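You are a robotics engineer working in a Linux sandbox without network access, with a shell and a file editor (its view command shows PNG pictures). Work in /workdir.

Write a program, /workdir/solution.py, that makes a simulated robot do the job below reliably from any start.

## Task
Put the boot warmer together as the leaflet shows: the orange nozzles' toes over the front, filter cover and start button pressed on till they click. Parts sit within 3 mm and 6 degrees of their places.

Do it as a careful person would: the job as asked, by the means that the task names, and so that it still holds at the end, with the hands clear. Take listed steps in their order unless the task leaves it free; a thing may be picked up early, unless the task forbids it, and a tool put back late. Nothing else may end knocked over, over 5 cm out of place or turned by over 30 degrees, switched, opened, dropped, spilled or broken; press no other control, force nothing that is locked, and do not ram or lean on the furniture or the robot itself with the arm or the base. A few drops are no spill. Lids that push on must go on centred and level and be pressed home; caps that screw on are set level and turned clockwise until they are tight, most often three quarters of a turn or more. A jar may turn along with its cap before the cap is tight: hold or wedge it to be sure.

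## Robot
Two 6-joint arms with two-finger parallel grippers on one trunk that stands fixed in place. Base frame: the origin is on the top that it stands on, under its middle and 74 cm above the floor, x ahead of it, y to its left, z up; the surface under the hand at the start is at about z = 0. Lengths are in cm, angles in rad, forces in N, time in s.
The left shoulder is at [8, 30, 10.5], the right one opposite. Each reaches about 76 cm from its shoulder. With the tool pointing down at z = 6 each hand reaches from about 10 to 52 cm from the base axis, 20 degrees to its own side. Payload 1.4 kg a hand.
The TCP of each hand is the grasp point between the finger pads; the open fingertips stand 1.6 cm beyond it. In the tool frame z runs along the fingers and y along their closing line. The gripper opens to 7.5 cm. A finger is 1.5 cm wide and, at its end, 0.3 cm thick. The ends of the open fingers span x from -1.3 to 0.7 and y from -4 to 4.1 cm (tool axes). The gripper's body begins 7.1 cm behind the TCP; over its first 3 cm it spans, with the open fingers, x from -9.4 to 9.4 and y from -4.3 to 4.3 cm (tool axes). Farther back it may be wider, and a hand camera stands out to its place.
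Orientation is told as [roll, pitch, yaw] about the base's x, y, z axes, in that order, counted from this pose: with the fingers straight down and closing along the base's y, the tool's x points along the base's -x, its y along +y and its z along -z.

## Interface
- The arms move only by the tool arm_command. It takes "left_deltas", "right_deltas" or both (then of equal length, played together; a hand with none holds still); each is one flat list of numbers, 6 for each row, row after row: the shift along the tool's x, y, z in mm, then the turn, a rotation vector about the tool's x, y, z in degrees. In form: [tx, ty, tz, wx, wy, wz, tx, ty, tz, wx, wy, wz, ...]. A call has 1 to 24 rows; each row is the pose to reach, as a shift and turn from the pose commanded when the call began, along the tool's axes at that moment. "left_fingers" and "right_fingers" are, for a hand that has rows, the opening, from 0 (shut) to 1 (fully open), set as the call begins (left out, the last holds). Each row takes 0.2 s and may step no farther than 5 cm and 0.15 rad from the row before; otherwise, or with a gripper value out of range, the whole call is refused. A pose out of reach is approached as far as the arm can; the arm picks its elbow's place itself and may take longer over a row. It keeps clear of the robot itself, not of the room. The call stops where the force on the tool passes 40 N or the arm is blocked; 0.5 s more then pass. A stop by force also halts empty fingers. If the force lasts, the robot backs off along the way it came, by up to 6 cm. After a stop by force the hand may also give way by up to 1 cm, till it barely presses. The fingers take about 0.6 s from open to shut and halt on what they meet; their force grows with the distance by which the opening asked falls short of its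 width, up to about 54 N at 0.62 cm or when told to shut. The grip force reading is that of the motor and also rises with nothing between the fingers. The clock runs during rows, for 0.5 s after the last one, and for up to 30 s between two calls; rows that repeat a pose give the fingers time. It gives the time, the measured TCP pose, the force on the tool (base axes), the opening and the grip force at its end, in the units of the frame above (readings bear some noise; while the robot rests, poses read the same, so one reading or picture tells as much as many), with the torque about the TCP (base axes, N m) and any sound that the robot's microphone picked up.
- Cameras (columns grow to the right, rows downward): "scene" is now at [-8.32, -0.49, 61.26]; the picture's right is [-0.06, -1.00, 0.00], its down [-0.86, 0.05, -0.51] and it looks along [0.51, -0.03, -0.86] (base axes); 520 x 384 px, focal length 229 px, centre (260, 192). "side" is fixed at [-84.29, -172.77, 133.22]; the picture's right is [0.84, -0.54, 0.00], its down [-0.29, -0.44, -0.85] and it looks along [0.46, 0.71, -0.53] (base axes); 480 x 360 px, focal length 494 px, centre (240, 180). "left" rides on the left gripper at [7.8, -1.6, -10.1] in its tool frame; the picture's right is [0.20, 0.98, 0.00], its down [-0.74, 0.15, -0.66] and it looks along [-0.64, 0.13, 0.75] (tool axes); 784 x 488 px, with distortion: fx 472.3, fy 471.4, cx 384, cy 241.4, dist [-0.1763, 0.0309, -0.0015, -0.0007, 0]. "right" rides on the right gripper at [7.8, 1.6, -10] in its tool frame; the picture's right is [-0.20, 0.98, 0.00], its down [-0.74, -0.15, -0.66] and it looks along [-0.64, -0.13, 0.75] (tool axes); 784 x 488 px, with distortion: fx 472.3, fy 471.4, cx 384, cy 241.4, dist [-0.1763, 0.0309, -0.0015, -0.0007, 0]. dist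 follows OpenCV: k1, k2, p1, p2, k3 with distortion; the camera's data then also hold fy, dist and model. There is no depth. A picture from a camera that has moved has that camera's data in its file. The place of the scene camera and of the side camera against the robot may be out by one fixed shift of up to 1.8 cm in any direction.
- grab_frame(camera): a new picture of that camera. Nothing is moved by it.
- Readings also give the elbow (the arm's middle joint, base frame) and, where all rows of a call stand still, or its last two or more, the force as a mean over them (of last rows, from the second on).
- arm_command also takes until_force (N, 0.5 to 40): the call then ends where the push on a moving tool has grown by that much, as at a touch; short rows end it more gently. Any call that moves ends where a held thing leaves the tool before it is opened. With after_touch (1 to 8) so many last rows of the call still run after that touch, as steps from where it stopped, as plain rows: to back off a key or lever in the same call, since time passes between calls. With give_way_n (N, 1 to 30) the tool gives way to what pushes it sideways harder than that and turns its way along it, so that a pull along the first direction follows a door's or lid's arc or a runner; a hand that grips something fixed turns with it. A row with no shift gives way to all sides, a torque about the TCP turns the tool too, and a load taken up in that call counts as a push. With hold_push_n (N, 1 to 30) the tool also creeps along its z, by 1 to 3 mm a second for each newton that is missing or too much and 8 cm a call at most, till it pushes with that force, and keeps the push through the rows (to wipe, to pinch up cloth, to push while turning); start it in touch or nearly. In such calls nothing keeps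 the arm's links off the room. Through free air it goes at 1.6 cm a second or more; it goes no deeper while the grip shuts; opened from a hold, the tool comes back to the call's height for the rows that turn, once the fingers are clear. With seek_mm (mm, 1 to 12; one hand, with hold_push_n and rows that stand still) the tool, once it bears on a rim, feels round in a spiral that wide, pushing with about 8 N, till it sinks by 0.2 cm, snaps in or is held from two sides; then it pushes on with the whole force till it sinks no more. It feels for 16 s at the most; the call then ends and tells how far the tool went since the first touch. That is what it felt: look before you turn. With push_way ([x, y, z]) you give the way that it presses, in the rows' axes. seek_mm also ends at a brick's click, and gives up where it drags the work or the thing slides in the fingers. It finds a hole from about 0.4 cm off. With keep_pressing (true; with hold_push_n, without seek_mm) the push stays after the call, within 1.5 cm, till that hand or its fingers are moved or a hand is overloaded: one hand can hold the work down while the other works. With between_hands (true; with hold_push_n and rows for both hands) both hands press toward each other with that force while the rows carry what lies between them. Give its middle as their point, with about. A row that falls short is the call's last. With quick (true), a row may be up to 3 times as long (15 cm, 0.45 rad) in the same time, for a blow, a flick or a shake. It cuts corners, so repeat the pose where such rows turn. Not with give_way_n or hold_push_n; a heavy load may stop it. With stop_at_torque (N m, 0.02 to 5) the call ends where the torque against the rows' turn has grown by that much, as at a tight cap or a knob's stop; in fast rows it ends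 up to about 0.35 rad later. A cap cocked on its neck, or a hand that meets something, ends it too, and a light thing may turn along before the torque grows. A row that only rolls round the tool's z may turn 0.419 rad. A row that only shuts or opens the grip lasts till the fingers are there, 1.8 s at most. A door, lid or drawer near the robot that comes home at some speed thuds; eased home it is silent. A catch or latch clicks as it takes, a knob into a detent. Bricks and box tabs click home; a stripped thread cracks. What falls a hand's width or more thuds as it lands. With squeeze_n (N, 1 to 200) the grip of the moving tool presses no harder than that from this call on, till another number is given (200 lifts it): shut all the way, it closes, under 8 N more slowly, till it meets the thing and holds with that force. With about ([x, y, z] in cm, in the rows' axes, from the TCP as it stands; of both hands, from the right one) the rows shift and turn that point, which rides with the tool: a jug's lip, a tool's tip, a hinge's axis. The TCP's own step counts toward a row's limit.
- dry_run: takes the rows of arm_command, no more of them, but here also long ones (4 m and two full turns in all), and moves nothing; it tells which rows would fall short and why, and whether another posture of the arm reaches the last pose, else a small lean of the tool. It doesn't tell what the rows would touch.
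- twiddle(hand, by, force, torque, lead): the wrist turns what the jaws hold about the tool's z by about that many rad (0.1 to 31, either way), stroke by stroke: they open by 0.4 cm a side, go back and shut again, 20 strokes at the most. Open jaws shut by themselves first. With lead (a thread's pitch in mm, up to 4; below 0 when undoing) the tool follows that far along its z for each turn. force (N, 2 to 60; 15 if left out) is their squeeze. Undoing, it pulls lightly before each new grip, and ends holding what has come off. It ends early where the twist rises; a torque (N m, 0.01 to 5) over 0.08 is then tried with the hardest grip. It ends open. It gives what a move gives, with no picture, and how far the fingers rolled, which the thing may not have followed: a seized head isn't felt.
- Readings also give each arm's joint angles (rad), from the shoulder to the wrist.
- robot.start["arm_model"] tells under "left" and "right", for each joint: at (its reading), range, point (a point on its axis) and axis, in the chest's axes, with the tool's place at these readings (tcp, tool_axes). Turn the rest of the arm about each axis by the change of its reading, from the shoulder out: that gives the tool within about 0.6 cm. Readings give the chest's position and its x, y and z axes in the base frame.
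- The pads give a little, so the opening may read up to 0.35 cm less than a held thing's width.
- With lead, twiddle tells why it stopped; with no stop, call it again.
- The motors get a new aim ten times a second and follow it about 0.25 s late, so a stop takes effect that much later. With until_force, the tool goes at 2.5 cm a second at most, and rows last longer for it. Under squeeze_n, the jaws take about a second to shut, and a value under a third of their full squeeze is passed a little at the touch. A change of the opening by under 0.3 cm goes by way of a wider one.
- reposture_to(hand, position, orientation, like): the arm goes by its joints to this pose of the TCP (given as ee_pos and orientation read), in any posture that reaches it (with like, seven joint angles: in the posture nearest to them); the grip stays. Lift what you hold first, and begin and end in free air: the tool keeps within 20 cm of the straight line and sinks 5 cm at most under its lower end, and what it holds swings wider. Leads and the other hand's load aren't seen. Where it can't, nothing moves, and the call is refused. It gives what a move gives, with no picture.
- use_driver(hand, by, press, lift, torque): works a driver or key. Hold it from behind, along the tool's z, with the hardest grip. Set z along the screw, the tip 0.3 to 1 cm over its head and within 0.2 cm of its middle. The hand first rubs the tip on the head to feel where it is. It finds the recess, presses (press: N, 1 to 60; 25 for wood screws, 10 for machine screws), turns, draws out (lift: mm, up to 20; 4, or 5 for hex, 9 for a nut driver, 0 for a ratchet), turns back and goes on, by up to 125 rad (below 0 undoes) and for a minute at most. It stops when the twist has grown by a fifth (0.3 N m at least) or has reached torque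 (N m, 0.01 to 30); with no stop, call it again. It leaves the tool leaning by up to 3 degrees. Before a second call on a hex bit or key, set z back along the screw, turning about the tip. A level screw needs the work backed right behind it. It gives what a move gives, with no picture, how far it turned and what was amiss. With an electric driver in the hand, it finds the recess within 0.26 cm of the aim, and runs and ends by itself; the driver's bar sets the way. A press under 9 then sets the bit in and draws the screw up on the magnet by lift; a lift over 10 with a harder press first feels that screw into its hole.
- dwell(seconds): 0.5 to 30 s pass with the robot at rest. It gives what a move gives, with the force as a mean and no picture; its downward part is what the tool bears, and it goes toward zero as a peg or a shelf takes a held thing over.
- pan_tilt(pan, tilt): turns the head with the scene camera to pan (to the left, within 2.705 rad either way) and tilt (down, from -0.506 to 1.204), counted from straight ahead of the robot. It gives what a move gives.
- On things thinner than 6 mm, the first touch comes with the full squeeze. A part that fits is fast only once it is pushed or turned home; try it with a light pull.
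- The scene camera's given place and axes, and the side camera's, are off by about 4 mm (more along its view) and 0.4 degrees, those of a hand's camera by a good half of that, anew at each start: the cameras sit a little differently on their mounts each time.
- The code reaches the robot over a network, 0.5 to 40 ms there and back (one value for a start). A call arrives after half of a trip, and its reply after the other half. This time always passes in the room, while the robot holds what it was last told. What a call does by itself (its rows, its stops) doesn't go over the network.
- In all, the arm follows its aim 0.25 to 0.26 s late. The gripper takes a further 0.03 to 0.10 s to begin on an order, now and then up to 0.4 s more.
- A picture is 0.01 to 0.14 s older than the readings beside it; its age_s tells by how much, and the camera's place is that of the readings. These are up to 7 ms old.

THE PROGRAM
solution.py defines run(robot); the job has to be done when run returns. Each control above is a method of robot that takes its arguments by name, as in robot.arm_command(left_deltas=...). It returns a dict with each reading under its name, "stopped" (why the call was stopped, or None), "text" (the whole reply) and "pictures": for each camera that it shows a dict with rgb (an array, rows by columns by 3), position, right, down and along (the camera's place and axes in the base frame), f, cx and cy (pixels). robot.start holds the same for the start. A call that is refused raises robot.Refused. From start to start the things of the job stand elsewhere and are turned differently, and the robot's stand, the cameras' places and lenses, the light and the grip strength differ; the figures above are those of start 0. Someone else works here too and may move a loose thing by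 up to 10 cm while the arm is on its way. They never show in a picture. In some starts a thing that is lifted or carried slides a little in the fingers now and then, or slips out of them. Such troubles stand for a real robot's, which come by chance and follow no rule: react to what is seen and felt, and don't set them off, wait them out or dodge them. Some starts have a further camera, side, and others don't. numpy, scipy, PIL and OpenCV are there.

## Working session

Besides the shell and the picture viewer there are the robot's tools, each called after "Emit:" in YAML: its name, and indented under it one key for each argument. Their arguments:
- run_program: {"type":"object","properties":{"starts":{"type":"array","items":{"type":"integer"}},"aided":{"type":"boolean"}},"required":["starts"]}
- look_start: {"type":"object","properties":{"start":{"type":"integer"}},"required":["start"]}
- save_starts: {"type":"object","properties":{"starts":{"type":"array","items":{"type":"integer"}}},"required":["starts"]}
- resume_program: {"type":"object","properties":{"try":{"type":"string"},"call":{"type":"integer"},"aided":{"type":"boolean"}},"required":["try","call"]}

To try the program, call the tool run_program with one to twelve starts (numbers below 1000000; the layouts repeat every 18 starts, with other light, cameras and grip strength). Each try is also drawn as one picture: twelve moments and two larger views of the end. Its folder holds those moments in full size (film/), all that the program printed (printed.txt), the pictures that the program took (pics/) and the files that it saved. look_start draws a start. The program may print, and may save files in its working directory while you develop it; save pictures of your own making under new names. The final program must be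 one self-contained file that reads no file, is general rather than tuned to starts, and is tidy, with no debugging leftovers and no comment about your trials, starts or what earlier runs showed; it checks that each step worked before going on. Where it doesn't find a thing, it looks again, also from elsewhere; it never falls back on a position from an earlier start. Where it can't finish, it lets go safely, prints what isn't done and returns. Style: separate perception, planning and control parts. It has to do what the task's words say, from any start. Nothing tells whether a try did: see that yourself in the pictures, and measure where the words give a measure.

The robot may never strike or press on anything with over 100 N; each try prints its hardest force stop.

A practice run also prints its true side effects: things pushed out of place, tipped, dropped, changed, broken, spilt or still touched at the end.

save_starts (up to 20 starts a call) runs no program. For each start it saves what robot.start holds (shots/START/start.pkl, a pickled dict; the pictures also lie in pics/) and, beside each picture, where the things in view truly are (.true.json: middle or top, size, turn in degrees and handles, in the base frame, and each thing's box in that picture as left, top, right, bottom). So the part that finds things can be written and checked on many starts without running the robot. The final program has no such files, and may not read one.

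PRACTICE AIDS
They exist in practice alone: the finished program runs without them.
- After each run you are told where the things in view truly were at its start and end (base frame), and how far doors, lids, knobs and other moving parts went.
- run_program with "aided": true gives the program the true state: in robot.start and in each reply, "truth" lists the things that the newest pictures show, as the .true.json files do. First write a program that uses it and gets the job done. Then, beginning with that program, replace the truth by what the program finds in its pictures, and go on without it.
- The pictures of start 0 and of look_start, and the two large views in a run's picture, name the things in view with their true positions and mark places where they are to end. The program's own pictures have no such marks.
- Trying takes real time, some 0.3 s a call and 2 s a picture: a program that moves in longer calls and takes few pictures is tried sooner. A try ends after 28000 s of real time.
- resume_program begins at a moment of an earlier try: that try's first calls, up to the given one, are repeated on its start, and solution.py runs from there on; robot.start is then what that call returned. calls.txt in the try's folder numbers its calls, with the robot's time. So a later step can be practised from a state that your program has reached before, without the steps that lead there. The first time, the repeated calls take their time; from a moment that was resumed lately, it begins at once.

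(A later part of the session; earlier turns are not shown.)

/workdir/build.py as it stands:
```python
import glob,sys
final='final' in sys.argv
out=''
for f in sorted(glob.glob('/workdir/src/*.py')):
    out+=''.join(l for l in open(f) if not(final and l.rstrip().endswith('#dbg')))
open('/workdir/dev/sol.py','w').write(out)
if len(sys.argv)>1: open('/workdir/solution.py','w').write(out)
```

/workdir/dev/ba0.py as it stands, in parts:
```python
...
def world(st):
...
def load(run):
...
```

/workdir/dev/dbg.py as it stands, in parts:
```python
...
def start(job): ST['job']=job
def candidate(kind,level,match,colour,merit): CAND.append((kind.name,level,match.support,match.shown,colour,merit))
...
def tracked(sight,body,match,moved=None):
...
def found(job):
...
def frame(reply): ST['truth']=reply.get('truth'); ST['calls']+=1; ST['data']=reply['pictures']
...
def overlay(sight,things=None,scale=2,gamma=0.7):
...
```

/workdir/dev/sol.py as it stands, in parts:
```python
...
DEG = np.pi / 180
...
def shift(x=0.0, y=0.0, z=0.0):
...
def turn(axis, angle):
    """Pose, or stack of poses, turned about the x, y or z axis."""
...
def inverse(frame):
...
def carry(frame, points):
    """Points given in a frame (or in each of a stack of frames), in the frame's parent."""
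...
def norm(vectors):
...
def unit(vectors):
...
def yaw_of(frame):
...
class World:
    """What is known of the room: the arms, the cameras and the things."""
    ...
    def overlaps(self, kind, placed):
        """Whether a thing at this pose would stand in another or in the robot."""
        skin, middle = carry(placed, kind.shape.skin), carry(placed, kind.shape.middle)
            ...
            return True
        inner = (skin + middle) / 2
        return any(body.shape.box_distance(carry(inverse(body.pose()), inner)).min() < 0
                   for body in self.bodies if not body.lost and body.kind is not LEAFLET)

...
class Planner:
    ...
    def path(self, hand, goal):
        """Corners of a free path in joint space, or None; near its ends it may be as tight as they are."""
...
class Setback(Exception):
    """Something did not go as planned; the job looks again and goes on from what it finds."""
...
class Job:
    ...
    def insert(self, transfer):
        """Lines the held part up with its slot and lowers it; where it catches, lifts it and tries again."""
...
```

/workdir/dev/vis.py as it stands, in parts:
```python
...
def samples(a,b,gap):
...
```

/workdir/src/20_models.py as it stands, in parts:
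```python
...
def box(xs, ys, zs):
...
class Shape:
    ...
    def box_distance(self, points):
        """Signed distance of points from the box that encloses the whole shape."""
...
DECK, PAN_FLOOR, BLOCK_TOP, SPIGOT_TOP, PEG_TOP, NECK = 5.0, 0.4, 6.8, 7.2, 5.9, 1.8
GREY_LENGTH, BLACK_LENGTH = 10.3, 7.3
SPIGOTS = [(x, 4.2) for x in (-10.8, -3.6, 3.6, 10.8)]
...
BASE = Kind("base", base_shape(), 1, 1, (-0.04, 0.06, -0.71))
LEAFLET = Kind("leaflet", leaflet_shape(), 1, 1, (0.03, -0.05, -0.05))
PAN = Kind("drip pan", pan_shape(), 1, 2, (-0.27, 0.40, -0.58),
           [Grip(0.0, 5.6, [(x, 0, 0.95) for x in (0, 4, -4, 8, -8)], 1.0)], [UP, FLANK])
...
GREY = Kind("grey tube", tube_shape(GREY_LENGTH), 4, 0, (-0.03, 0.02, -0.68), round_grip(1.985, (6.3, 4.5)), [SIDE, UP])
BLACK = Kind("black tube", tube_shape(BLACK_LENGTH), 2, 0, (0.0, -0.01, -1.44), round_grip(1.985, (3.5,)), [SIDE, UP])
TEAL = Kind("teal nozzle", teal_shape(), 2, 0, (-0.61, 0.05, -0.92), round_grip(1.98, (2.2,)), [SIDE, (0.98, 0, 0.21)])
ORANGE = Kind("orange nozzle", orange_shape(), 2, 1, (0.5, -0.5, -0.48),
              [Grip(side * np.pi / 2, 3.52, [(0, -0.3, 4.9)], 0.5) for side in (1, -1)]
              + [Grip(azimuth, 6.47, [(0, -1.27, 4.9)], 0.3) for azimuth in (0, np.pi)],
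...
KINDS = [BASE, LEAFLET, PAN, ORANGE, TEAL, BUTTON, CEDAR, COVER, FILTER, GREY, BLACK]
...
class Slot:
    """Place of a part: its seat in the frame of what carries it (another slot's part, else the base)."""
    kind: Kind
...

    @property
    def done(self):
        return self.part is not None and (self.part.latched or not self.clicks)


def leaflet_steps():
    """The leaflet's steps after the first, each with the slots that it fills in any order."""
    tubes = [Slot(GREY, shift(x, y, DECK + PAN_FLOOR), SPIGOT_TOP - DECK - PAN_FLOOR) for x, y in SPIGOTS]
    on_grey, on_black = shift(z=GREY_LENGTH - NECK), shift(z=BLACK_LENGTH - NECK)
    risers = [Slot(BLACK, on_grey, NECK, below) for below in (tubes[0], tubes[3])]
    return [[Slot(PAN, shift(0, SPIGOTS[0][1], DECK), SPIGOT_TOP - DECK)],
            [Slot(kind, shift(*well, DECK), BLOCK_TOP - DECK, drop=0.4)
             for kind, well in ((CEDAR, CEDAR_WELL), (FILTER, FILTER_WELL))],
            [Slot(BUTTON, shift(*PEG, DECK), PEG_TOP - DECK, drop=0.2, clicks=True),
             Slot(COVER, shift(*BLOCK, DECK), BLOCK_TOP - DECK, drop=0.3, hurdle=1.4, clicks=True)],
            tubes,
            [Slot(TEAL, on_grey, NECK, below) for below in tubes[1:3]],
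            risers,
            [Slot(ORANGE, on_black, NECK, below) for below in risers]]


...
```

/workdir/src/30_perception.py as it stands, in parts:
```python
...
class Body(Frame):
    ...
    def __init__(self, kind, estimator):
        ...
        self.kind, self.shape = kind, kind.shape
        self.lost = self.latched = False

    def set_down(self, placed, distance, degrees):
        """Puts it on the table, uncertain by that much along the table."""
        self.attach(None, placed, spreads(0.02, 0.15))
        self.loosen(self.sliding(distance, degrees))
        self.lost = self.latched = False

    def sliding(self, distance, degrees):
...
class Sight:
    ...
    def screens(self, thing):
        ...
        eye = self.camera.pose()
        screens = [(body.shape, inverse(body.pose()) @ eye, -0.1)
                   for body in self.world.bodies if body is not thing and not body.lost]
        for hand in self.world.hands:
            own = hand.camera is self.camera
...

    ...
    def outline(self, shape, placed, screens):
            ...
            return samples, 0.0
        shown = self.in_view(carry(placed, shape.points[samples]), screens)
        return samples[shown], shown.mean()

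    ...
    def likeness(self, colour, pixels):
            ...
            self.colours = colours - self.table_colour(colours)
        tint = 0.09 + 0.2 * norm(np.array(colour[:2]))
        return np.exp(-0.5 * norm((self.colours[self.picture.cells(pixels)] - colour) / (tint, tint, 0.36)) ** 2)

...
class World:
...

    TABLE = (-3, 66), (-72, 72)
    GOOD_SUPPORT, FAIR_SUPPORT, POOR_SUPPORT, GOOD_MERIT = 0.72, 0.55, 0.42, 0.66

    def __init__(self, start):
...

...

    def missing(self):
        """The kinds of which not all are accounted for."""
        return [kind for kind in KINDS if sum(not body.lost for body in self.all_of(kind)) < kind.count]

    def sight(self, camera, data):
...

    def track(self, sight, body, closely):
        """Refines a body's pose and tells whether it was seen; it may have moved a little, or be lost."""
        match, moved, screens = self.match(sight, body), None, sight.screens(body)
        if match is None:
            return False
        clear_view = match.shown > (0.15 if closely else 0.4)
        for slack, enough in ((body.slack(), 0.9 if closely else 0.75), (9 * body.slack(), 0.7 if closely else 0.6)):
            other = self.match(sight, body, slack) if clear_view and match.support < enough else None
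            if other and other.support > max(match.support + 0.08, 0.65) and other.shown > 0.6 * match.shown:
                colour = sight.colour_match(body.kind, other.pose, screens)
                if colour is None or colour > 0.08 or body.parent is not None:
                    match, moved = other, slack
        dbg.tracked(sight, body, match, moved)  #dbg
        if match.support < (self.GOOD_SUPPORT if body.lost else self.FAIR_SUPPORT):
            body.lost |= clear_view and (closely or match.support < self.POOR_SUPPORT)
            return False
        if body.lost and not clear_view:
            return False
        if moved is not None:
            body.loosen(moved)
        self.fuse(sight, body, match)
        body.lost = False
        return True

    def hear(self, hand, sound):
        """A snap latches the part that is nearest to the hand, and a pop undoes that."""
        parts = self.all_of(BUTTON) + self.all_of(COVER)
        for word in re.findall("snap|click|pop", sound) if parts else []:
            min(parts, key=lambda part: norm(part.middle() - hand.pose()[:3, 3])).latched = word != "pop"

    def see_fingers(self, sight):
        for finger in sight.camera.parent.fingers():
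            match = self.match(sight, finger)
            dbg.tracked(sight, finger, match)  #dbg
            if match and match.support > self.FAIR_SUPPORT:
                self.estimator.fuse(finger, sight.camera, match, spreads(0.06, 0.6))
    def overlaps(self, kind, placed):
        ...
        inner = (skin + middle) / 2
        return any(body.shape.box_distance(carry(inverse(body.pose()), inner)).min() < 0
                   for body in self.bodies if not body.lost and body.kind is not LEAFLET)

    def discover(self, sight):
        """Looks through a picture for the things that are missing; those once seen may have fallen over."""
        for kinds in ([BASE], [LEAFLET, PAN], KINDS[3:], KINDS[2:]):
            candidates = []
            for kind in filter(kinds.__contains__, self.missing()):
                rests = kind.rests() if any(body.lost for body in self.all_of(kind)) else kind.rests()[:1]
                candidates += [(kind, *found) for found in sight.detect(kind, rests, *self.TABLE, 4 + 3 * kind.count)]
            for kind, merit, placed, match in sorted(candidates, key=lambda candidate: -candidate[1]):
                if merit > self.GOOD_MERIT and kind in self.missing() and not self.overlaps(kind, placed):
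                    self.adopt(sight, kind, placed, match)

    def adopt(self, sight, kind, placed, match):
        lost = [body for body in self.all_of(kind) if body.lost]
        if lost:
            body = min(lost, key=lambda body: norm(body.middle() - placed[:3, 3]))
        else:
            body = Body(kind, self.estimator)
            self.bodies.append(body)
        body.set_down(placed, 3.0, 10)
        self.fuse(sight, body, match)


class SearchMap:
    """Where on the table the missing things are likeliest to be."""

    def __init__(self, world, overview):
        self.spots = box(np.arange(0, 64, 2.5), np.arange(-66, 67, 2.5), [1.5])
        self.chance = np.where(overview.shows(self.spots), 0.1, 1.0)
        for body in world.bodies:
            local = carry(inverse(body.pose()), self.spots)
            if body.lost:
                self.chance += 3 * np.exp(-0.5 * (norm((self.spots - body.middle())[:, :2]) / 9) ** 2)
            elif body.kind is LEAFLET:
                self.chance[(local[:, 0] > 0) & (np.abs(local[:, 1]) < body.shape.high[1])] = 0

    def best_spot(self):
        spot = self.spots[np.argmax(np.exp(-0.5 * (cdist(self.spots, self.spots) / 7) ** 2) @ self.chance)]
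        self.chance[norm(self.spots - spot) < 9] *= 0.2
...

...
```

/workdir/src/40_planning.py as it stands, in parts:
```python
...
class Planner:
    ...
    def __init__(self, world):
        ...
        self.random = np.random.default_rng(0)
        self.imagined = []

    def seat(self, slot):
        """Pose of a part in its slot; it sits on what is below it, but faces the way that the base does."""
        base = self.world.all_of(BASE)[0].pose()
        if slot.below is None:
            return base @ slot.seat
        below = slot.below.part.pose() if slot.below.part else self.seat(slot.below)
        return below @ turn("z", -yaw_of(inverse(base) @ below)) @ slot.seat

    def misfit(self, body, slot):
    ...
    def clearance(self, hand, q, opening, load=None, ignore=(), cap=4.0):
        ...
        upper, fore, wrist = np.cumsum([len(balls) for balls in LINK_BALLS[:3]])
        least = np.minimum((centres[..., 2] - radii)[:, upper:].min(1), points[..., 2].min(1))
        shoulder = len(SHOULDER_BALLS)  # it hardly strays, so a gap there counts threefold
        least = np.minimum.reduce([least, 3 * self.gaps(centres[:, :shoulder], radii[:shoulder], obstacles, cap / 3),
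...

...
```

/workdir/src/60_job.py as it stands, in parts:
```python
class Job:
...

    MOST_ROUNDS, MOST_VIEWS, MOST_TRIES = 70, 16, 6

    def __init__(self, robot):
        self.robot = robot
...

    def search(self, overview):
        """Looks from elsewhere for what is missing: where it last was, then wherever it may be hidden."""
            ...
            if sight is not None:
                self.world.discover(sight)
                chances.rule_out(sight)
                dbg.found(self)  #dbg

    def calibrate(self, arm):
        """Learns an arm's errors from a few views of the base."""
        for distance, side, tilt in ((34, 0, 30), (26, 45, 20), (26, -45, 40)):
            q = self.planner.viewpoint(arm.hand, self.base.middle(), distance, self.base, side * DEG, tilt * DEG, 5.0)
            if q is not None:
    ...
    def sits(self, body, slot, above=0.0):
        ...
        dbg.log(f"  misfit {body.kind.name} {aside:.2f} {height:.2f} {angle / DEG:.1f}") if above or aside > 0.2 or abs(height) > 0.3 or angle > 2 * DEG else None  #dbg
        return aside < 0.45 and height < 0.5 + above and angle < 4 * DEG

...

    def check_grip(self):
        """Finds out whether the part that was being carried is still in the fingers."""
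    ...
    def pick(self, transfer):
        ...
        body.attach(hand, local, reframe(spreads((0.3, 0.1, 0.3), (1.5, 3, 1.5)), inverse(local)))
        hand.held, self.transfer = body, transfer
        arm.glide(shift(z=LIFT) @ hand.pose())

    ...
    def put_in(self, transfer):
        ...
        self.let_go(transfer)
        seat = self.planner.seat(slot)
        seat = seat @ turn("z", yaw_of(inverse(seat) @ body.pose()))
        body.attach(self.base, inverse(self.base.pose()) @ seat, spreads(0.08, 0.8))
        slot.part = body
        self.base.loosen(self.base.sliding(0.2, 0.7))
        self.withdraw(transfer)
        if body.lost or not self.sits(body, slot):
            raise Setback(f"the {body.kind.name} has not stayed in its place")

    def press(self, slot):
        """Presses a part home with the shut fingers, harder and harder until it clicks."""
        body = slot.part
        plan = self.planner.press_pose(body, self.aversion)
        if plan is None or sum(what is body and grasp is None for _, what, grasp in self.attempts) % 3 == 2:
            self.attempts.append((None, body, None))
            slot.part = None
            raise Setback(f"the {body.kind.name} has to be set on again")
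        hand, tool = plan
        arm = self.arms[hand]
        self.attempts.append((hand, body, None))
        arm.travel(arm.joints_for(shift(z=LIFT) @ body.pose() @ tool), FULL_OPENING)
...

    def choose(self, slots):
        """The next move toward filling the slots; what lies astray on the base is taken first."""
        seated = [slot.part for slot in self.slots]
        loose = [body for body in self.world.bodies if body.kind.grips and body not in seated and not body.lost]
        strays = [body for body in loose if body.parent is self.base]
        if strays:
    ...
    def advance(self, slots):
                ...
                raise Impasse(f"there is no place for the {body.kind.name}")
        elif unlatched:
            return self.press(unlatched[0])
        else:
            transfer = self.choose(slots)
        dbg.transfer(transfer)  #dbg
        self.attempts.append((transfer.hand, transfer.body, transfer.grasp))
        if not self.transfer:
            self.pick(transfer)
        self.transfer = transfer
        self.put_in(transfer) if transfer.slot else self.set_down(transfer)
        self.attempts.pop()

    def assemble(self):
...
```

View /workdir/v/a.png

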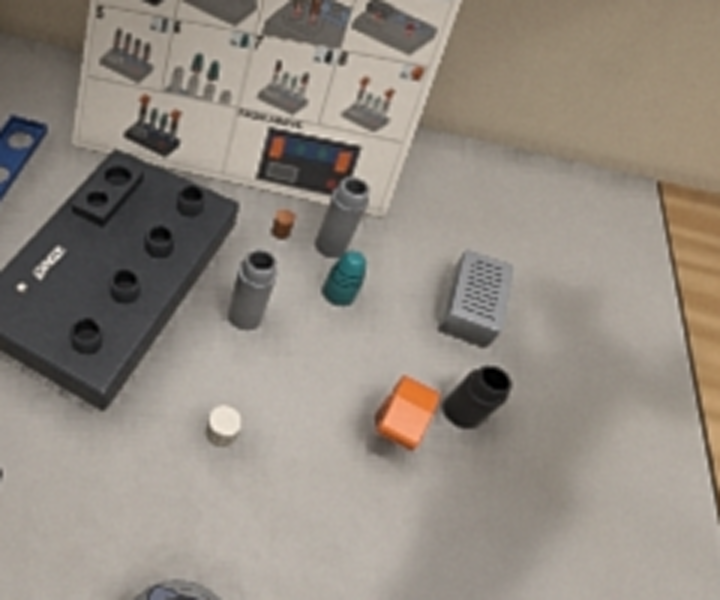

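```bash
cd /workdir && python3 - <<'E'
import re
def sub(f,a,b,n=1):
    s=open(f).read(); assert s.count(a)>=1,(f,a); assert n==0 or s.count(a)==n,(f,a,s.count(a)); open(f,'w').write(s.replace(a,b))
M,P,L,J='src/20_models.py','src/30_perception.py','src/40_planning.py','src/60_job.py'
# ---- slots: seats in the base's frame
sub(M,'''    """Place of a part: its seat in the frame of what carries it (another slot's part, else the base)."""''','''    """Place of a part, with its seat in the base's frame."""''')
sub(M,'''    tubes = [Slot(GREY, shift(x, y, DECK + PAN_FLOOR), SPIGOT_TOP - DECK - PAN_FLOOR) for x, y in SPIGOTS]
    on_grey, on_black = shift(z=GREY_LENGTH - NECK), shift(z=BLACK_LENGTH - NECK)
    risers = [Slot(BLACK, on_grey, NECK, below) for below in (tubes[0], tubes[3])]
    return [[Slot(PAN, shift(0, SPIGOTS[0][1], DECK), SPIGOT_TOP - DECK)],''','''    def on_top(kind, below):
        return Slot(kind, below.seat @ shift(z=below.kind.shape.high[2] - NECK), NECK, below)

    pan = Slot(PAN, shift(0, SPIGOTS[0][1], DECK), SPIGOT_TOP - DECK)
    tubes = [Slot(GREY, shift(x, y, DECK + PAN_FLOOR), SPIGOT_TOP - DECK - PAN_FLOOR, pan) for x, y in SPIGOTS]
    risers = [on_top(BLACK, tube) for tube in (tubes[0], tubes[3])]
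    return [[pan],''')
sub(M,'''            [Slot(TEAL, on_grey, NECK, below) for below in tubes[1:3]],''','''            [on_top(TEAL, tube) for tube in tubes[1:3]],''')
sub(M,'''            [Slot(ORANGE, on_black, NECK, below) for below in risers]]''','''            [on_top(ORANGE, riser) for riser in risers]]''')
sub(L,'''        """Pose of a part in its slot; it sits on what is below it, but faces the way that the base does."""
        base = self.world.all_of(BASE)[0].pose()
        if slot.below is None:
            return base @ slot.seat
        below = slot.below.part.pose() if slot.below.part else self.seat(slot.below)
        return below @ turn("z", -yaw_of(inverse(base) @ below)) @ slot.seat
''','''        return self.world.base.pose() @ slot.seat
''')
# ---- bodies
sub(P,'''        self.lost = self.latched = False

    def set_down(self, placed, distance, degrees):
        """Puts it on the table, uncertain by that much along the table."""
        self.attach(None, placed, spreads(0.02, 0.15))
        self.loosen(self.sliding(distance, degrees))
        self.lost = self.latched = False
''','''        self.lost = self.seated = self.latched = False

    @property
    def located(self):
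        """Whether neither it nor the base that carries it is lost."""
        return not self.lost and not (isinstance(self.parent, Body) and self.parent.lost)

    def set_down(self, placed, distance, degrees):
        """Puts it on the table, uncertain by that much along the table."""
        self.attach(None, placed, spreads(0.02, 0.15))
        self.loosen(self.sliding(distance, degrees))
        self.lost = self.seated = self.latched = False

    def pin(self, base, seat):
        """Takes it to sit on a seat in the base's frame, where it has little play but to turn."""
        yaw = yaw_of(inverse(base.pose() @ seat) @ self.pose())
        keyed = self.kind.symmetry == 2
        self.attach(base, seat @ turn("z", np.pi * np.round(yaw / np.pi) if keyed else yaw),
                    spreads((0.05, 0.05, 0.06), (0.2, 0.2, 0.4 if keyed else 4)))
        self.lost, self.seated = False, True
''')
sub(P,'''        screens = [(body.shape, inverse(body.pose()) @ eye, -0.1)
                   for body in self.world.bodies if body is not thing and not body.lost]
''','''        screens = [(body.shape, inverse(body.pose()) @ eye, -0.1) for body in self.world.bodies
                   if body is not thing and body.located and (thing is None or body.parent is not thing)]
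''')
sub(P,'''        shown = self.in_view(carry(placed, shape.points[samples]), screens)
        return samples[shown], shown.mean()''','''        if shape is BASE.shape:
            screens = screens + [(body.shape, inverse(placed @ body.local), -0.1) for body in self.world.on_base()]
        shown = self.in_view(carry(placed, shape.points[samples]), screens)
        return samples[shown], shown.mean()''')
sub(P,'''        tint = 0.09 + 0.2 * norm(np.array(colour[:2]))
        return np.exp(-0.5 * norm((self.colours[self.picture.cells(pixels)] - colour) / (tint, tint, 0.36)) ** 2)''','''        vividness = norm(np.array(colour[:2]))
        scatter = np.array([0.09, 0.09, 0.36]) + np.array([0.2, 0.2, 0.25]) * vividness
        return np.exp(-0.5 * norm((self.colours[self.picture.cells(pixels)] - colour) / scatter) ** 2)''')
sub(P,'''    GOOD_SUPPORT, FAIR_SUPPORT, POOR_SUPPORT, GOOD_MERIT = 0.72, 0.55, 0.42, 0.66
''','''    GOOD_SUPPORT, FAIR_SUPPORT, POOR_SUPPORT = 0.72, 0.55, 0.42
    GOOD_MERIT, FAIR_MERIT = 0.66, 0.45
''')
sub(P,'''    def missing(self):
        """The kinds of which not all are accounted for."""
        return [kind for kind in KINDS if sum(not body.lost for body in self.all_of(kind)) < kind.count]
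''','''    @property
    def base(self):
        return self.all_of(BASE)[0]

    def on_base(self):
        return [body for body in self.bodies if isinstance(body.parent, Body)]

    def adrift(self, kind):
        """The things of a kind that are lost, and neither held nor taken to be on their seats."""
        return [body for body in self.all_of(kind) if body.lost and not body.seated and body.parent not in self.hands]

    def missing(self):
        """The kinds of which not all are accounted for."""
        return [kind for kind in KINDS if len(self.all_of(kind)) - len(self.adrift(kind)) < kind.count]
''')
s=open(P).read()
a=s.index('    def track(self, sight, body, closely):'); b=s.index('    def hear(self')
s=s[:a]+'''    def track(self, sight, body, closely):
        """Refines a body's pose and tells whether it was seen; it may have moved a little, or be lost."""
        match, slack = self.match(sight, body), None
        if match is None or isinstance(body.parent, Body) and body.parent.lost:
            return False
        clear_view = match.shown > (0.15 if closely else 0.4)
        if clear_view and (closely or not body.seated):
            match, slack = self.rematch(sight, body, match, (0.9, 0.7) if closely else (0.75, 0.6))
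        dbg.tracked(sight, body, match, slack)  #dbg
        if match.support < (self.GOOD_SUPPORT if body.lost else self.FAIR_SUPPORT):
            body.lost |= clear_view and (closely or match.support < self.POOR_SUPPORT)
            return False
        if body.lost and not clear_view:
            return False
        if slack is not None:
            body.loosen(slack)
            body.seated = False
        self.fuse(sight, body, match)
        body.lost = False
        return True

    def rematch(self, sight, body, match, enough):
        """A clearly better match, near or farther off, with the slack that it takes; else the given one."""
        taken, expected = None, carry(match.pose, body.shape.skin)
        for slack, support in zip((body.slack(), 9 * body.slack()), enough):
            other = self.match(sight, body, slack) if match.support < support else None
            if other is None or other.support < max(match.support + 0.08, 0.65) or other.shown < 0.6 * match.shown:
                continue
            colour = sight.colour_match(body.kind, other.pose, sight.screens(body))
            aside = norm(np.cross(unit(expected), carry(other.pose, body.shape.skin))).max()
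            if aside > 0.35 if body.seated else colour is None or colour > 0.08 or body.parent is not None:
                match, taken = other, slack
        return match, taken

'''+s[b:]
a=s.index('        return any(body.shape.box_distance(carry(inverse(body.pose()), inner))'); b=s.index('    def best_spot(self')
s=s[:a]+'''        return any(body.shape.box_distance(carry(inverse(body.pose()), inner)).min() < 0
                   for body in self.bodies if body.located and body.kind is not LEAFLET)

    def discover(self, sight):
        """Looks through a picture for what is missing, fallen over if it was seen before; returns doubtful finds."""
        for kinds in ([BASE], [LEAFLET, PAN], KINDS[3:], KINDS[2:]):
            candidates = []
            for kind in filter(kinds.__contains__, self.missing()):
                rests = kind.rests() if self.adrift(kind) else kind.rests()[:1]
                candidates += [(kind, *found) for found in sight.detect(kind, rests, *self.TABLE, 4 + 3 * kind.count)]
            for kind, merit, placed, match in sorted(candidates, key=lambda candidate: -candidate[1]):
                if merit > self.GOOD_MERIT and kind in self.missing() and not self.overlaps(kind, placed):
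                    self.adopt(sight, kind, placed, match)
        return [(merit, carry(placed, kind.shape.middle)) for kind, merit, placed, _ in candidates
                if merit > self.FAIR_MERIT and kind in self.missing() and not self.overlaps(kind, placed)]

    def adopt(self, sight, kind, placed, match):
        if self.adrift(kind):
            body = min(self.adrift(kind), key=lambda body: norm(body.middle() - placed[:3, 3]))
        else:
            body = Body(kind, self.estimator)
            self.bodies.append(body)
        body.set_down(placed, 3.0, 10)
        self.fuse(sight, body, match)


class SearchMap:
    """Where on the table the missing things are likeliest to be."""

    def __init__(self, world, overview):
        self.spots = box(np.arange(0, 64, 2.5), np.arange(-66, 67, 2.5), [1.5])
        self.chance = np.where(overview.shows(self.spots), 0.1, 1.0)
        for body in world.bodies:
            local = carry(inverse(body.pose()), self.spots)
            if body in world.adrift(body.kind):
                self.chance += 3 * self.around(body.middle(), 9)
            elif body.kind is LEAFLET:
                self.chance[(local[:, 0] > 0) & (np.abs(local[:, 1]) < body.shape.high[1])] = 0

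    def around(self, point, radius):
        return np.exp(-0.5 * (norm((self.spots - point)[:, :2]) / radius) ** 2)

    def note(self, finds):
        """Raises the chances at doubtful finds."""
        for merit, point in finds:
            self.chance = np.maximum(self.chance, 60 * merit ** 3 * self.around(point, 2.5))

'''+s[b:]
open(P,'w').write(s)
# ---- planner floor
sub(L,'''        self.imagined = []

    def seat''','''        self.imagined = []  # obstacles that are not there yet
        self.floor = 0.0    # raised while things may stand about unseen

    def seat''')
sub(L,'''points[..., 2].min(1))
''','''points[..., 2].min(1)) - self.floor
''')
# ---- job
sub(J,'''    @property
    def base(self):
        return self.world.all_of(BASE)[0]

''','')
s=open(J).read(); s=s.replace('self.base','self.world.base')
a=s.index('    def search(self, overview):'); b=s.index('    def calibrate(self')
s=s[:a]+'''    def search(self, overview, finds):
        """Looks from elsewhere for what is missing: where it last was, then wherever it may be hidden."""
        chances = SearchMap(self.world, overview)
        chances.note(finds)
        doubted = [body for kind in KINDS for body in self.world.adrift(kind)]
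        for _ in range(self.MOST_VIEWS):
            if not self.world.missing():
                break
            doubted = [body for body in doubted if body.lost]
            subject = doubted.pop() if doubted else None
            sight = self.visit(subject.middle() if subject else chances.best_spot(), 34, subject)
            if sight is not None:
                finds = self.world.discover(sight)
                chances.rule_out(sight)
                chances.note([(0.8 * merit, point) for merit, point in finds])
                dbg.found(self)  #dbg

'''+s[b:]
a=s.index('        return aside < 0.45 and height'); b=s.index('    def check_grip(self')
s=s[:a]+'''        return not body.lost and aside < 0.45 and height < 0.5 + above and angle < 4 * DEG

    def check_slots(self):
        """Finds out which slots are filled; a part that seems not to sit gets a closer look."""
        for slot in reversed(self.slots):
            body = slot.part
            if body in self.world.on_base() and not self.sits(body, slot):
                body.pin(self.world.base, slot.seat)
                if not any(above.below is slot and above.part for above in self.slots):
                    self.visit(body.middle(), 22, body)
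            slot.part = next((other for other in self.world.on_base() if other.kind is slot.kind and self.sits(other, slot)), None)
            if slot.part and not slot.part.seated:
                slot.part.pin(self.world.base, slot.seat)
            if body and body is not slot.part:
                body.seated = body.latched = False
                raise Setback(f"the {slot.kind.name} is not in its place")

'''+s[b:]
open(J,'w').write(s)
sub(J,'''        self.world.discover(sight)
        dbg.found(self)  #dbg
        if self.world.missing() and self.world.missing() != self.sought:
            self.search(sight)
        self.sought = self.world.missing()
''','''        finds = self.world.discover(sight)
        dbg.found(self)  #dbg
        if self.world.missing() and self.world.missing() != self.sought:
            self.planner.floor = self.UNSEEN_HEIGHT
            try:
                self.search(sight, finds)
            finally:
                self.planner.floor = 0.0
        self.sought = self.world.missing()
''')
sub(J,'''    MOST_ROUNDS, MOST_VIEWS, MOST_TRIES = 70, 16, 6
''','''    MOST_ROUNDS, MOST_VIEWS, MOST_TRIES = 70, 16, 6
    UNSEEN_HEIGHT = 8.5
''')
sub(J,'''        seat = self.planner.seat(slot)
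        seat = seat @ turn("z", yaw_of(inverse(seat) @ body.pose()))
        body.attach(self.world.base, inverse(self.world.base.pose()) @ seat, spreads(0.08, 0.8))
''','''        body.pin(self.world.base, slot.seat)
''')
sub(J,'''        if body.lost or not self.sits(body, slot):
            raise Setback(f"the {body.kind.name} has not stayed in its place")
''','''        if not self.sits(body, slot):
            raise Setback(f"the {body.kind.name} seems not to have stayed in its place")
''')
sub(J,'''        hand.held, self.transfer = body, transfer
''','''        body.seated = body.latched = False
        hand.held, self.transfer = body, transfer
        for slot in self.slots:
            slot.part = None if slot.part is body else slot.part
''')
sub(J,'''    def press(self, slot):
        """Presses a part home with the shut fingers, harder and harder until it clicks."""
        body = slot.part
        plan = self.planner.press_pose(body, self.aversion)
        if plan is None or sum(what is body and grasp is None for _, what, grasp in self.attempts) % 3 == 2:
            self.attempts.append((None, body, None))
            slot.part = None
            raise Setback(f"the {body.kind.name} has to be set on again")
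        hand, tool = plan
        arm = self.arms[hand]
''','''    def press(self, body, hand, tool):
        """Presses a part home with the shut fingers, harder and harder until it clicks."""
        arm = self.arms[hand]
''')
sub(J,'''        elif unlatched:
            return self.press(unlatched[0])
        else:
            transfer = self.choose(slots)
''','''        elif unlatched:
            body = unlatched[0].part
            presses = sum(what is body and grasp is None for _, what, grasp in self.attempts)
            if presses % 3 < 2 and (plan := self.planner.press_pose(body, self.aversion)):
                return self.press(body, *plan)
            self.attempts.append((None, body, None))
            transfer = self.choose(unlatched[:1], [body])
        else:
            seated = [slot.part for slot in self.slots]
            transfer = self.choose(slots, [body for body in self.world.bodies
                                           if body.kind.grips and body.located and body not in seated])
''')
sub(J,'''    def choose(self, slots):
        """The next move toward filling the slots; what lies astray on the base is taken first."""
        seated = [slot.part for slot in self.slots]
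        loose = [body for body in self.world.bodies if body.kind.grips and body not in seated and not body.lost]
''','''    def choose(self, slots, loose):
        """The next move toward filling the slots with loose parts; what lies astray on the base is taken first."""
''')
E
python3 build.py && cd dev && python3 t_det.py 0 1 2 3 4 5 6 7 8 9 10 11 12 13 14 15 16 17
```

```text
0 4.8s 13 ['L[ 55. -12.]'] missing ['orange', 'filter', 'grey']
1 3.9s 13 ['L[55. 10.]'] missing ['orange', 'teal', 'start', 'grey']
2 4.4s 12 ['L[55.  7.]'] missing ['cedar', 'filter', 'grey', 'black']
3 4.0s 15 ['L[55.  3.]'] missing ['orange', 'grey']
4 4.3s 11 ['L[55.  3.]'] missing ['orange', 'start', 'grey', 'black']
5 4.1s 15 ['L[ 56. -14.]', 'BAD grey tube [14. -1.] 12.2 0'] missing ['filter', 'black']
6 3.8s 12 ['L[ 54. -20.]'] missing ['teal', 'start', 'grey']
7 4.3s 12 ['L[56.  7.]'] missing ['orange', 'teal', 'start', 'grey', 'black']
8 4.0s 12 ['L[54. -4.]'] missing ['teal', 'start', 'filter', 'black']
9 4.6s 12 ['L[ 50. -15.]', 'BAD grey tube [ 39. -28.] 4.0 0'] missing ['cedar', 'filter', 'air', 'grey', 'black']
10 3.7s 14 ['L[54. 20.]'] missing ['orange', 'teal', 'grey']
11 3.8s 13 ['L[56. -6.]', 'BAD grey tube [ 53. -17.] 3.8 0'] missing ['cedar', 'grey', 'black']
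12 3.8s 16 ['L[55. 16.]'] missing ['orange']
13 3.7s 14 ['L[51. -6.]', 'BAD filter cover [ 49. -18.] 43.5 82'] missing ['cedar', 'grey']
14 4.4s 14 ['L[49. -7.]', 'BAD filter cover [ 50. -16.] 41.3 24'] missing ['cedar', 'grey']
15 4.2s 12 ['L[ 55. -11.]'] missing ['orange', 'filter', 'grey', 'black']
16 4.0s 14 ['L[ 56. -25.]'] missing ['cedar', 'air', 'black']
17 4.4s 13 ['L[55. -9.]'] missing ['cedar', 'filter', 'grey', 'black']
```

```bash
cd /workdir/dev && cat > /tmp/c.py <<'E'
import sys; sys.path.insert(0,'/workdir/dev')
import sol,pickle,cv2,numpy as np,dbg
from sol import *
ims=[]
for s in map(int,sys.argv[1:]):
    d=pickle.load(open(f'/workdir/shots/{s}/start.pkl','rb')); W=World(d); dbg.CAND.clear()
    S=W.sight(W.scene_camera,d['pictures']['scene']); W.discover(S)
    print(s,[(c[0][:7],np.round(c[1][:2,3]),np.round(c[2:],2)) for c in dbg.CAND if c[-1]>0.6 and c[0] in('leaflet','filter cover')])
    ims.append(dbg.overlay(S,scale=2)[100:620,160:860])
cv2.imwrite('/workdir/v/a.jpg',cv2.vconcat([cv2.hconcat(ims[i:i+2]) for i in range(0,len(ims),2)]))
E
python3 /tmp/c.py 13 14 9 5
```

```text
13 [('leaflet', array([52., -6.]), array([0.93, 0.98, 0.73, 0.93])), ('leaflet', array([ 52., -17.]), array([0.82, 0.72, 0.7 , 0.82])), ('filter ', array([ 47., -15.]), array([0.67, 0.84, 0.67, 0.67])), ('filter ', array([ 49., -18.]), array([0.73, 0.76, 0.53, 0.72]))]
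14 [('leaflet', array([49., -7.]), array([0.94, 0.89, 0.7 , 0.94])), ('leaflet', array([ 50., -19.]), array([0.79, 0.63, 0.63, 0.73])), ('leaflet', array([49., -0.]), array([0.61, 1.  , 0.62, 0.61])), ('filter ', array([ 50., -16.]), array([0.8 , 0.69, 0.39, 0.66]))]
9 [('leaflet', array([ 50., -15.]), array([0.96, 0.76, 0.74, 0.96])), ('leaflet', array([ 63., -17.]), array([0.66, 0.72, 0.81, 0.66])), ('leaflet', array([ 50., -23.]), array([0.79, 0.68, 0.59, 0.77])), ('filter ', array([26., -2.]), array([0.65, 0.66, 0.64, 0.63])), ('filter ', array([26.,  2.]), array([0.66, 0.66, 0.68, 0.64])), ('filter ', array([26., -4.]), array([0.63, 0.66, 0.64, 0.6 ])), ('filter ', array([26., -2.]), array([0.65, 0.66, 0.65, 0.63])), ('filter ', array([26.,  2.]), array([0.66, 0.66, 0.68, 0.64])), ('filter ', array([26., -4.]), array([0.62, 0.66, 0.65, 0.6 ]))]
5 [('leaflet', array([ 56., -14.]), array([0.96, 1.  , 0.71, 0.96])), ('leaflet', array([57.,  5.]), array([0.61, 0.85, 0.72, 0.61]))]
```

View /workdir/v/a.jpg

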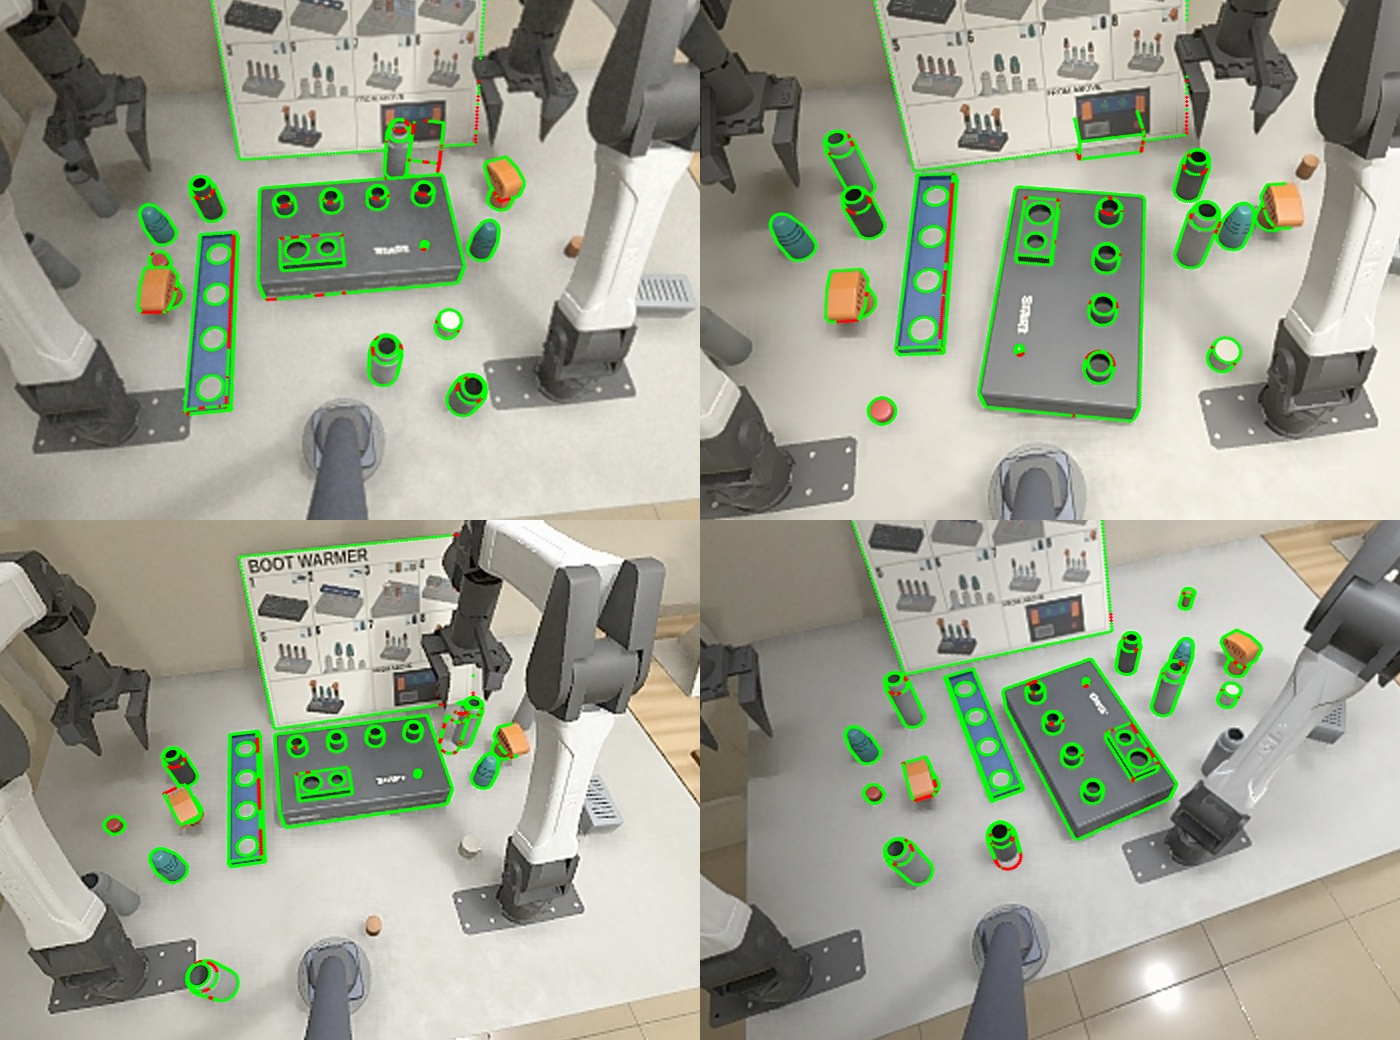

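```bash
cd /workdir/dev && python3 - <<'E'
import pickle,numpy as np
A=pickle.load(open('cand.pkl','rb'))
for n in sorted({a[1] for a in A}):
    if n=='leaflet': continue
    t={}
    for a in A:
        if a[1]==n and a[2]:
            k=(a[0],tuple(np.round(a[7]/6)))
            t[k]=max(t.get(k,0),a[6])
    f={}
    for a in A:
        if a[1]==n and not a[2]:
            k=(a[0],tuple(np.round(a[7]/6))); f[k]=max(f.get(k,0),a[6])
    print(n,'true',np.round(np.percentile(list(t.values()),[0,10,25,50,75]),2),len(t),'false top',np.round(sorted(f.values())[-10:],2))
E
```

```text
air filter true [0.76 0.83 0.91 0.94 0.95] 16 false top [0.87 0.89 0.91 0.91 0.95 0.96 0.97 0.97 0.98 0.98]
base true [0.86 0.86 0.88 0.91 0.93] 18 false top [0.6  0.61 0.61 0.63 0.63 0.64 0.65 0.65 0.65 0.66]
black tube true [0.24 0.42 0.52 0.76 0.89] 39 false top [0.55 0.55 0.56 0.57 0.57 0.58 0.59 0.6  0.6  0.67]
cedar cartridge true [0.35 0.65 0.84 0.91 0.96] 13 false top [0.54 0.57 0.62 0.62 0.63 0.64 0.64 0.64 0.65 0.67]
drip pan true [0.8  0.84 0.87 0.89 0.94] 18 false top [0.69 0.7  0.7  0.71 0.71 0.72 0.75 0.76 0.79 0.79]
filter cover true [0.7  0.72 0.88 0.94 0.95] 11 false top [0.6  0.61 0.61 0.61 0.62 0.64 0.65 0.66 0.7  0.72]
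grey tube true [0.29 0.59 0.69 0.87 0.9 ] 65 false top [0.68 0.69 0.7  0.71 0.71 0.73 0.73 0.74 0.75 0.78]
orange nozzle true [0.26 0.69 0.83 0.87 0.89] 32 false top [0.74 0.74 0.74 0.75 0.76 0.76 0.79 0.8  0.8  0.8 ]
start button true [0.1  0.25 0.47 0.72 0.99] 25 false top [0.35 0.39 0.39 0.4  0.4  0.43 0.43 0.46 0.48 0.52]
teal nozzle true [0.16 0.45 0.59 0.98 0.99] 49 false top [0.58 0.58 0.59 0.59 0.6  0.6  0.61 0.64 0.68 0.75]
```

```bash
cd /workdir && cat > dev/ed.py <<'E'
def sub(f,a,b,n=1):
    s=open(f).read(); assert s.count(a)>=1,(f,a); assert n==0 or s.count(a)==n,(f,a,s.count(a)); open(f,'w').write(s.replace(a,b))
def cut(f,a,b,new):
    s=open(f).read(); i=s.index(a); j=s.index(b,i) if b else len(s); open(f,'w').write(s[:i]+new+s[j:])
G,M,P,L,C,J=['/workdir/src/'+n+'.py' for n in('10_geometry','20_models','30_perception','40_planning','50_control','60_job')]
E
cd dev && python3 - <<'E'
from ed import *
sub(P,'''    GOOD_MERIT, FAIR_MERIT = 0.66, 0.45
''','''    GOOD_MERIT, FAIR_MERIT = 0.68, 0.45
''')
sub(P,'''        inner = (skin + middle) / 2
''','''        for leaflet in self.all_of(LEAFLET):
            x, y, z = carry(inverse(leaflet.pose()), skin).T
            if ((x > 0.5 + z) & (np.abs(y) < leaflet.shape.high[1])).any():
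                return True
        inner = (skin + middle) / 2
''')
sub(P,'''        """Whether a thing at this pose would stand in another or in the robot."""''','''        """Whether a thing at this pose would stand in another, in the robot or behind the leaflet."""''')
cut(P,'    def discover(self, sight):','    def adopt(','''    def discover(self, sight, caution=0.45):
        """Looks through a picture for what is missing, and returns the doubtful finds.

        What was seen before may have fallen over. The coarser a find's pixels, the more caution asks of it.
        """
        for kinds in ([BASE], [LEAFLET, PAN], KINDS[3:], KINDS[2:]):
            candidates = []
            for kind in filter(kinds.__contains__, self.missing()):
                rests = kind.rests() if self.adrift(kind) else kind.rests()[:1]
                candidates += [(kind, *found) for found in sight.detect(kind, rests, *self.TABLE, 4 + 3 * kind.count)]
            for kind, merit, placed, match in sorted(candidates, key=lambda candidate: -candidate[1]):
                coarseness = norm(match.pose[:3, 3]) / sight.picture.focal[0] * min(1, 6 / kind.shape.radius)
                if merit > self.GOOD_MERIT + caution * coarseness and kind in self.missing() and not self.overlaps(kind, placed):
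                    self.adopt(sight, kind, placed, match)
        return [(merit, carry(placed, kind.shape.middle)) for kind, merit, placed, _ in candidates
                if merit > self.FAIR_MERIT and kind in self.missing() and not self.overlaps(kind, placed)]

''')
sub(J,'''            finally:
                self.planner.floor = 0.0
''','''            finally:
                self.planner.floor = 0.0
            self.world.discover(sight, caution=0.0)
''')
E
cd .. && python3 build.py && cd dev && python3 t_det.py 5 9 13 14 11 1; sed -n '/def review/,/# Handling/p' ../src/60_job.py
```

```text
5 5.7s 12 ['L[ 56. -14.]'] missing ['orange', 'cedar', 'filter', 'grey', 'black']
9 5.2s 9 ['L[ 50. -15.]'] missing ['orange', 'cedar', 'filter', 'air', 'grey', 'black']
13 4.6s 11 ['L[51. -6.]'] missing ['start', 'cedar', 'filter', 'grey', 'black']
14 4.4s 13 ['L[49. -7.]'] missing ['cedar', 'filter', 'grey']
11 3.5s 12 ['L[56. -6.]'] missing ['cedar', 'grey', 'black']
1 3.9s 10 ['L[55. 10.]'] missing ['orange', 'teal', 'start', 'grey', 'black']
    def review(self):
        """Gets the empty hands out of the way and brings all that is known up to date."""
        if self.transfer:
            self.check_grip()
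        for arm in self.arms.values():
            arm.back_off() if arm.hand.held else arm.park()
        sight, _ = self.look(self.world.scene_camera)
        finds = self.world.discover(sight)
        dbg.found(self)  #dbg
        if self.world.missing() and self.world.missing() != self.sought:
            self.planner.floor = self.UNSEEN_HEIGHT
            try:
                self.search(sight, finds)
            finally:
                self.planner.floor = 0.0
            self.world.discover(sight, caution=0.0)
        self.sought = self.world.missing()
        if BASE in self.sought:
            self.sought = None
            raise Setback("the base is not to be seen")
        if not self.calibrated:
            for arm in self.arms.values():
                self.calibrate(arm)
            self.calibrated = True
            self.review()
        self.check_slots()
        for arm in self.arms.values():
            if not arm.hand.held:
                arm.park()

    # Handling
```

```bash
cd /workdir && python3 build.py dev
```

```text
(no output)
```

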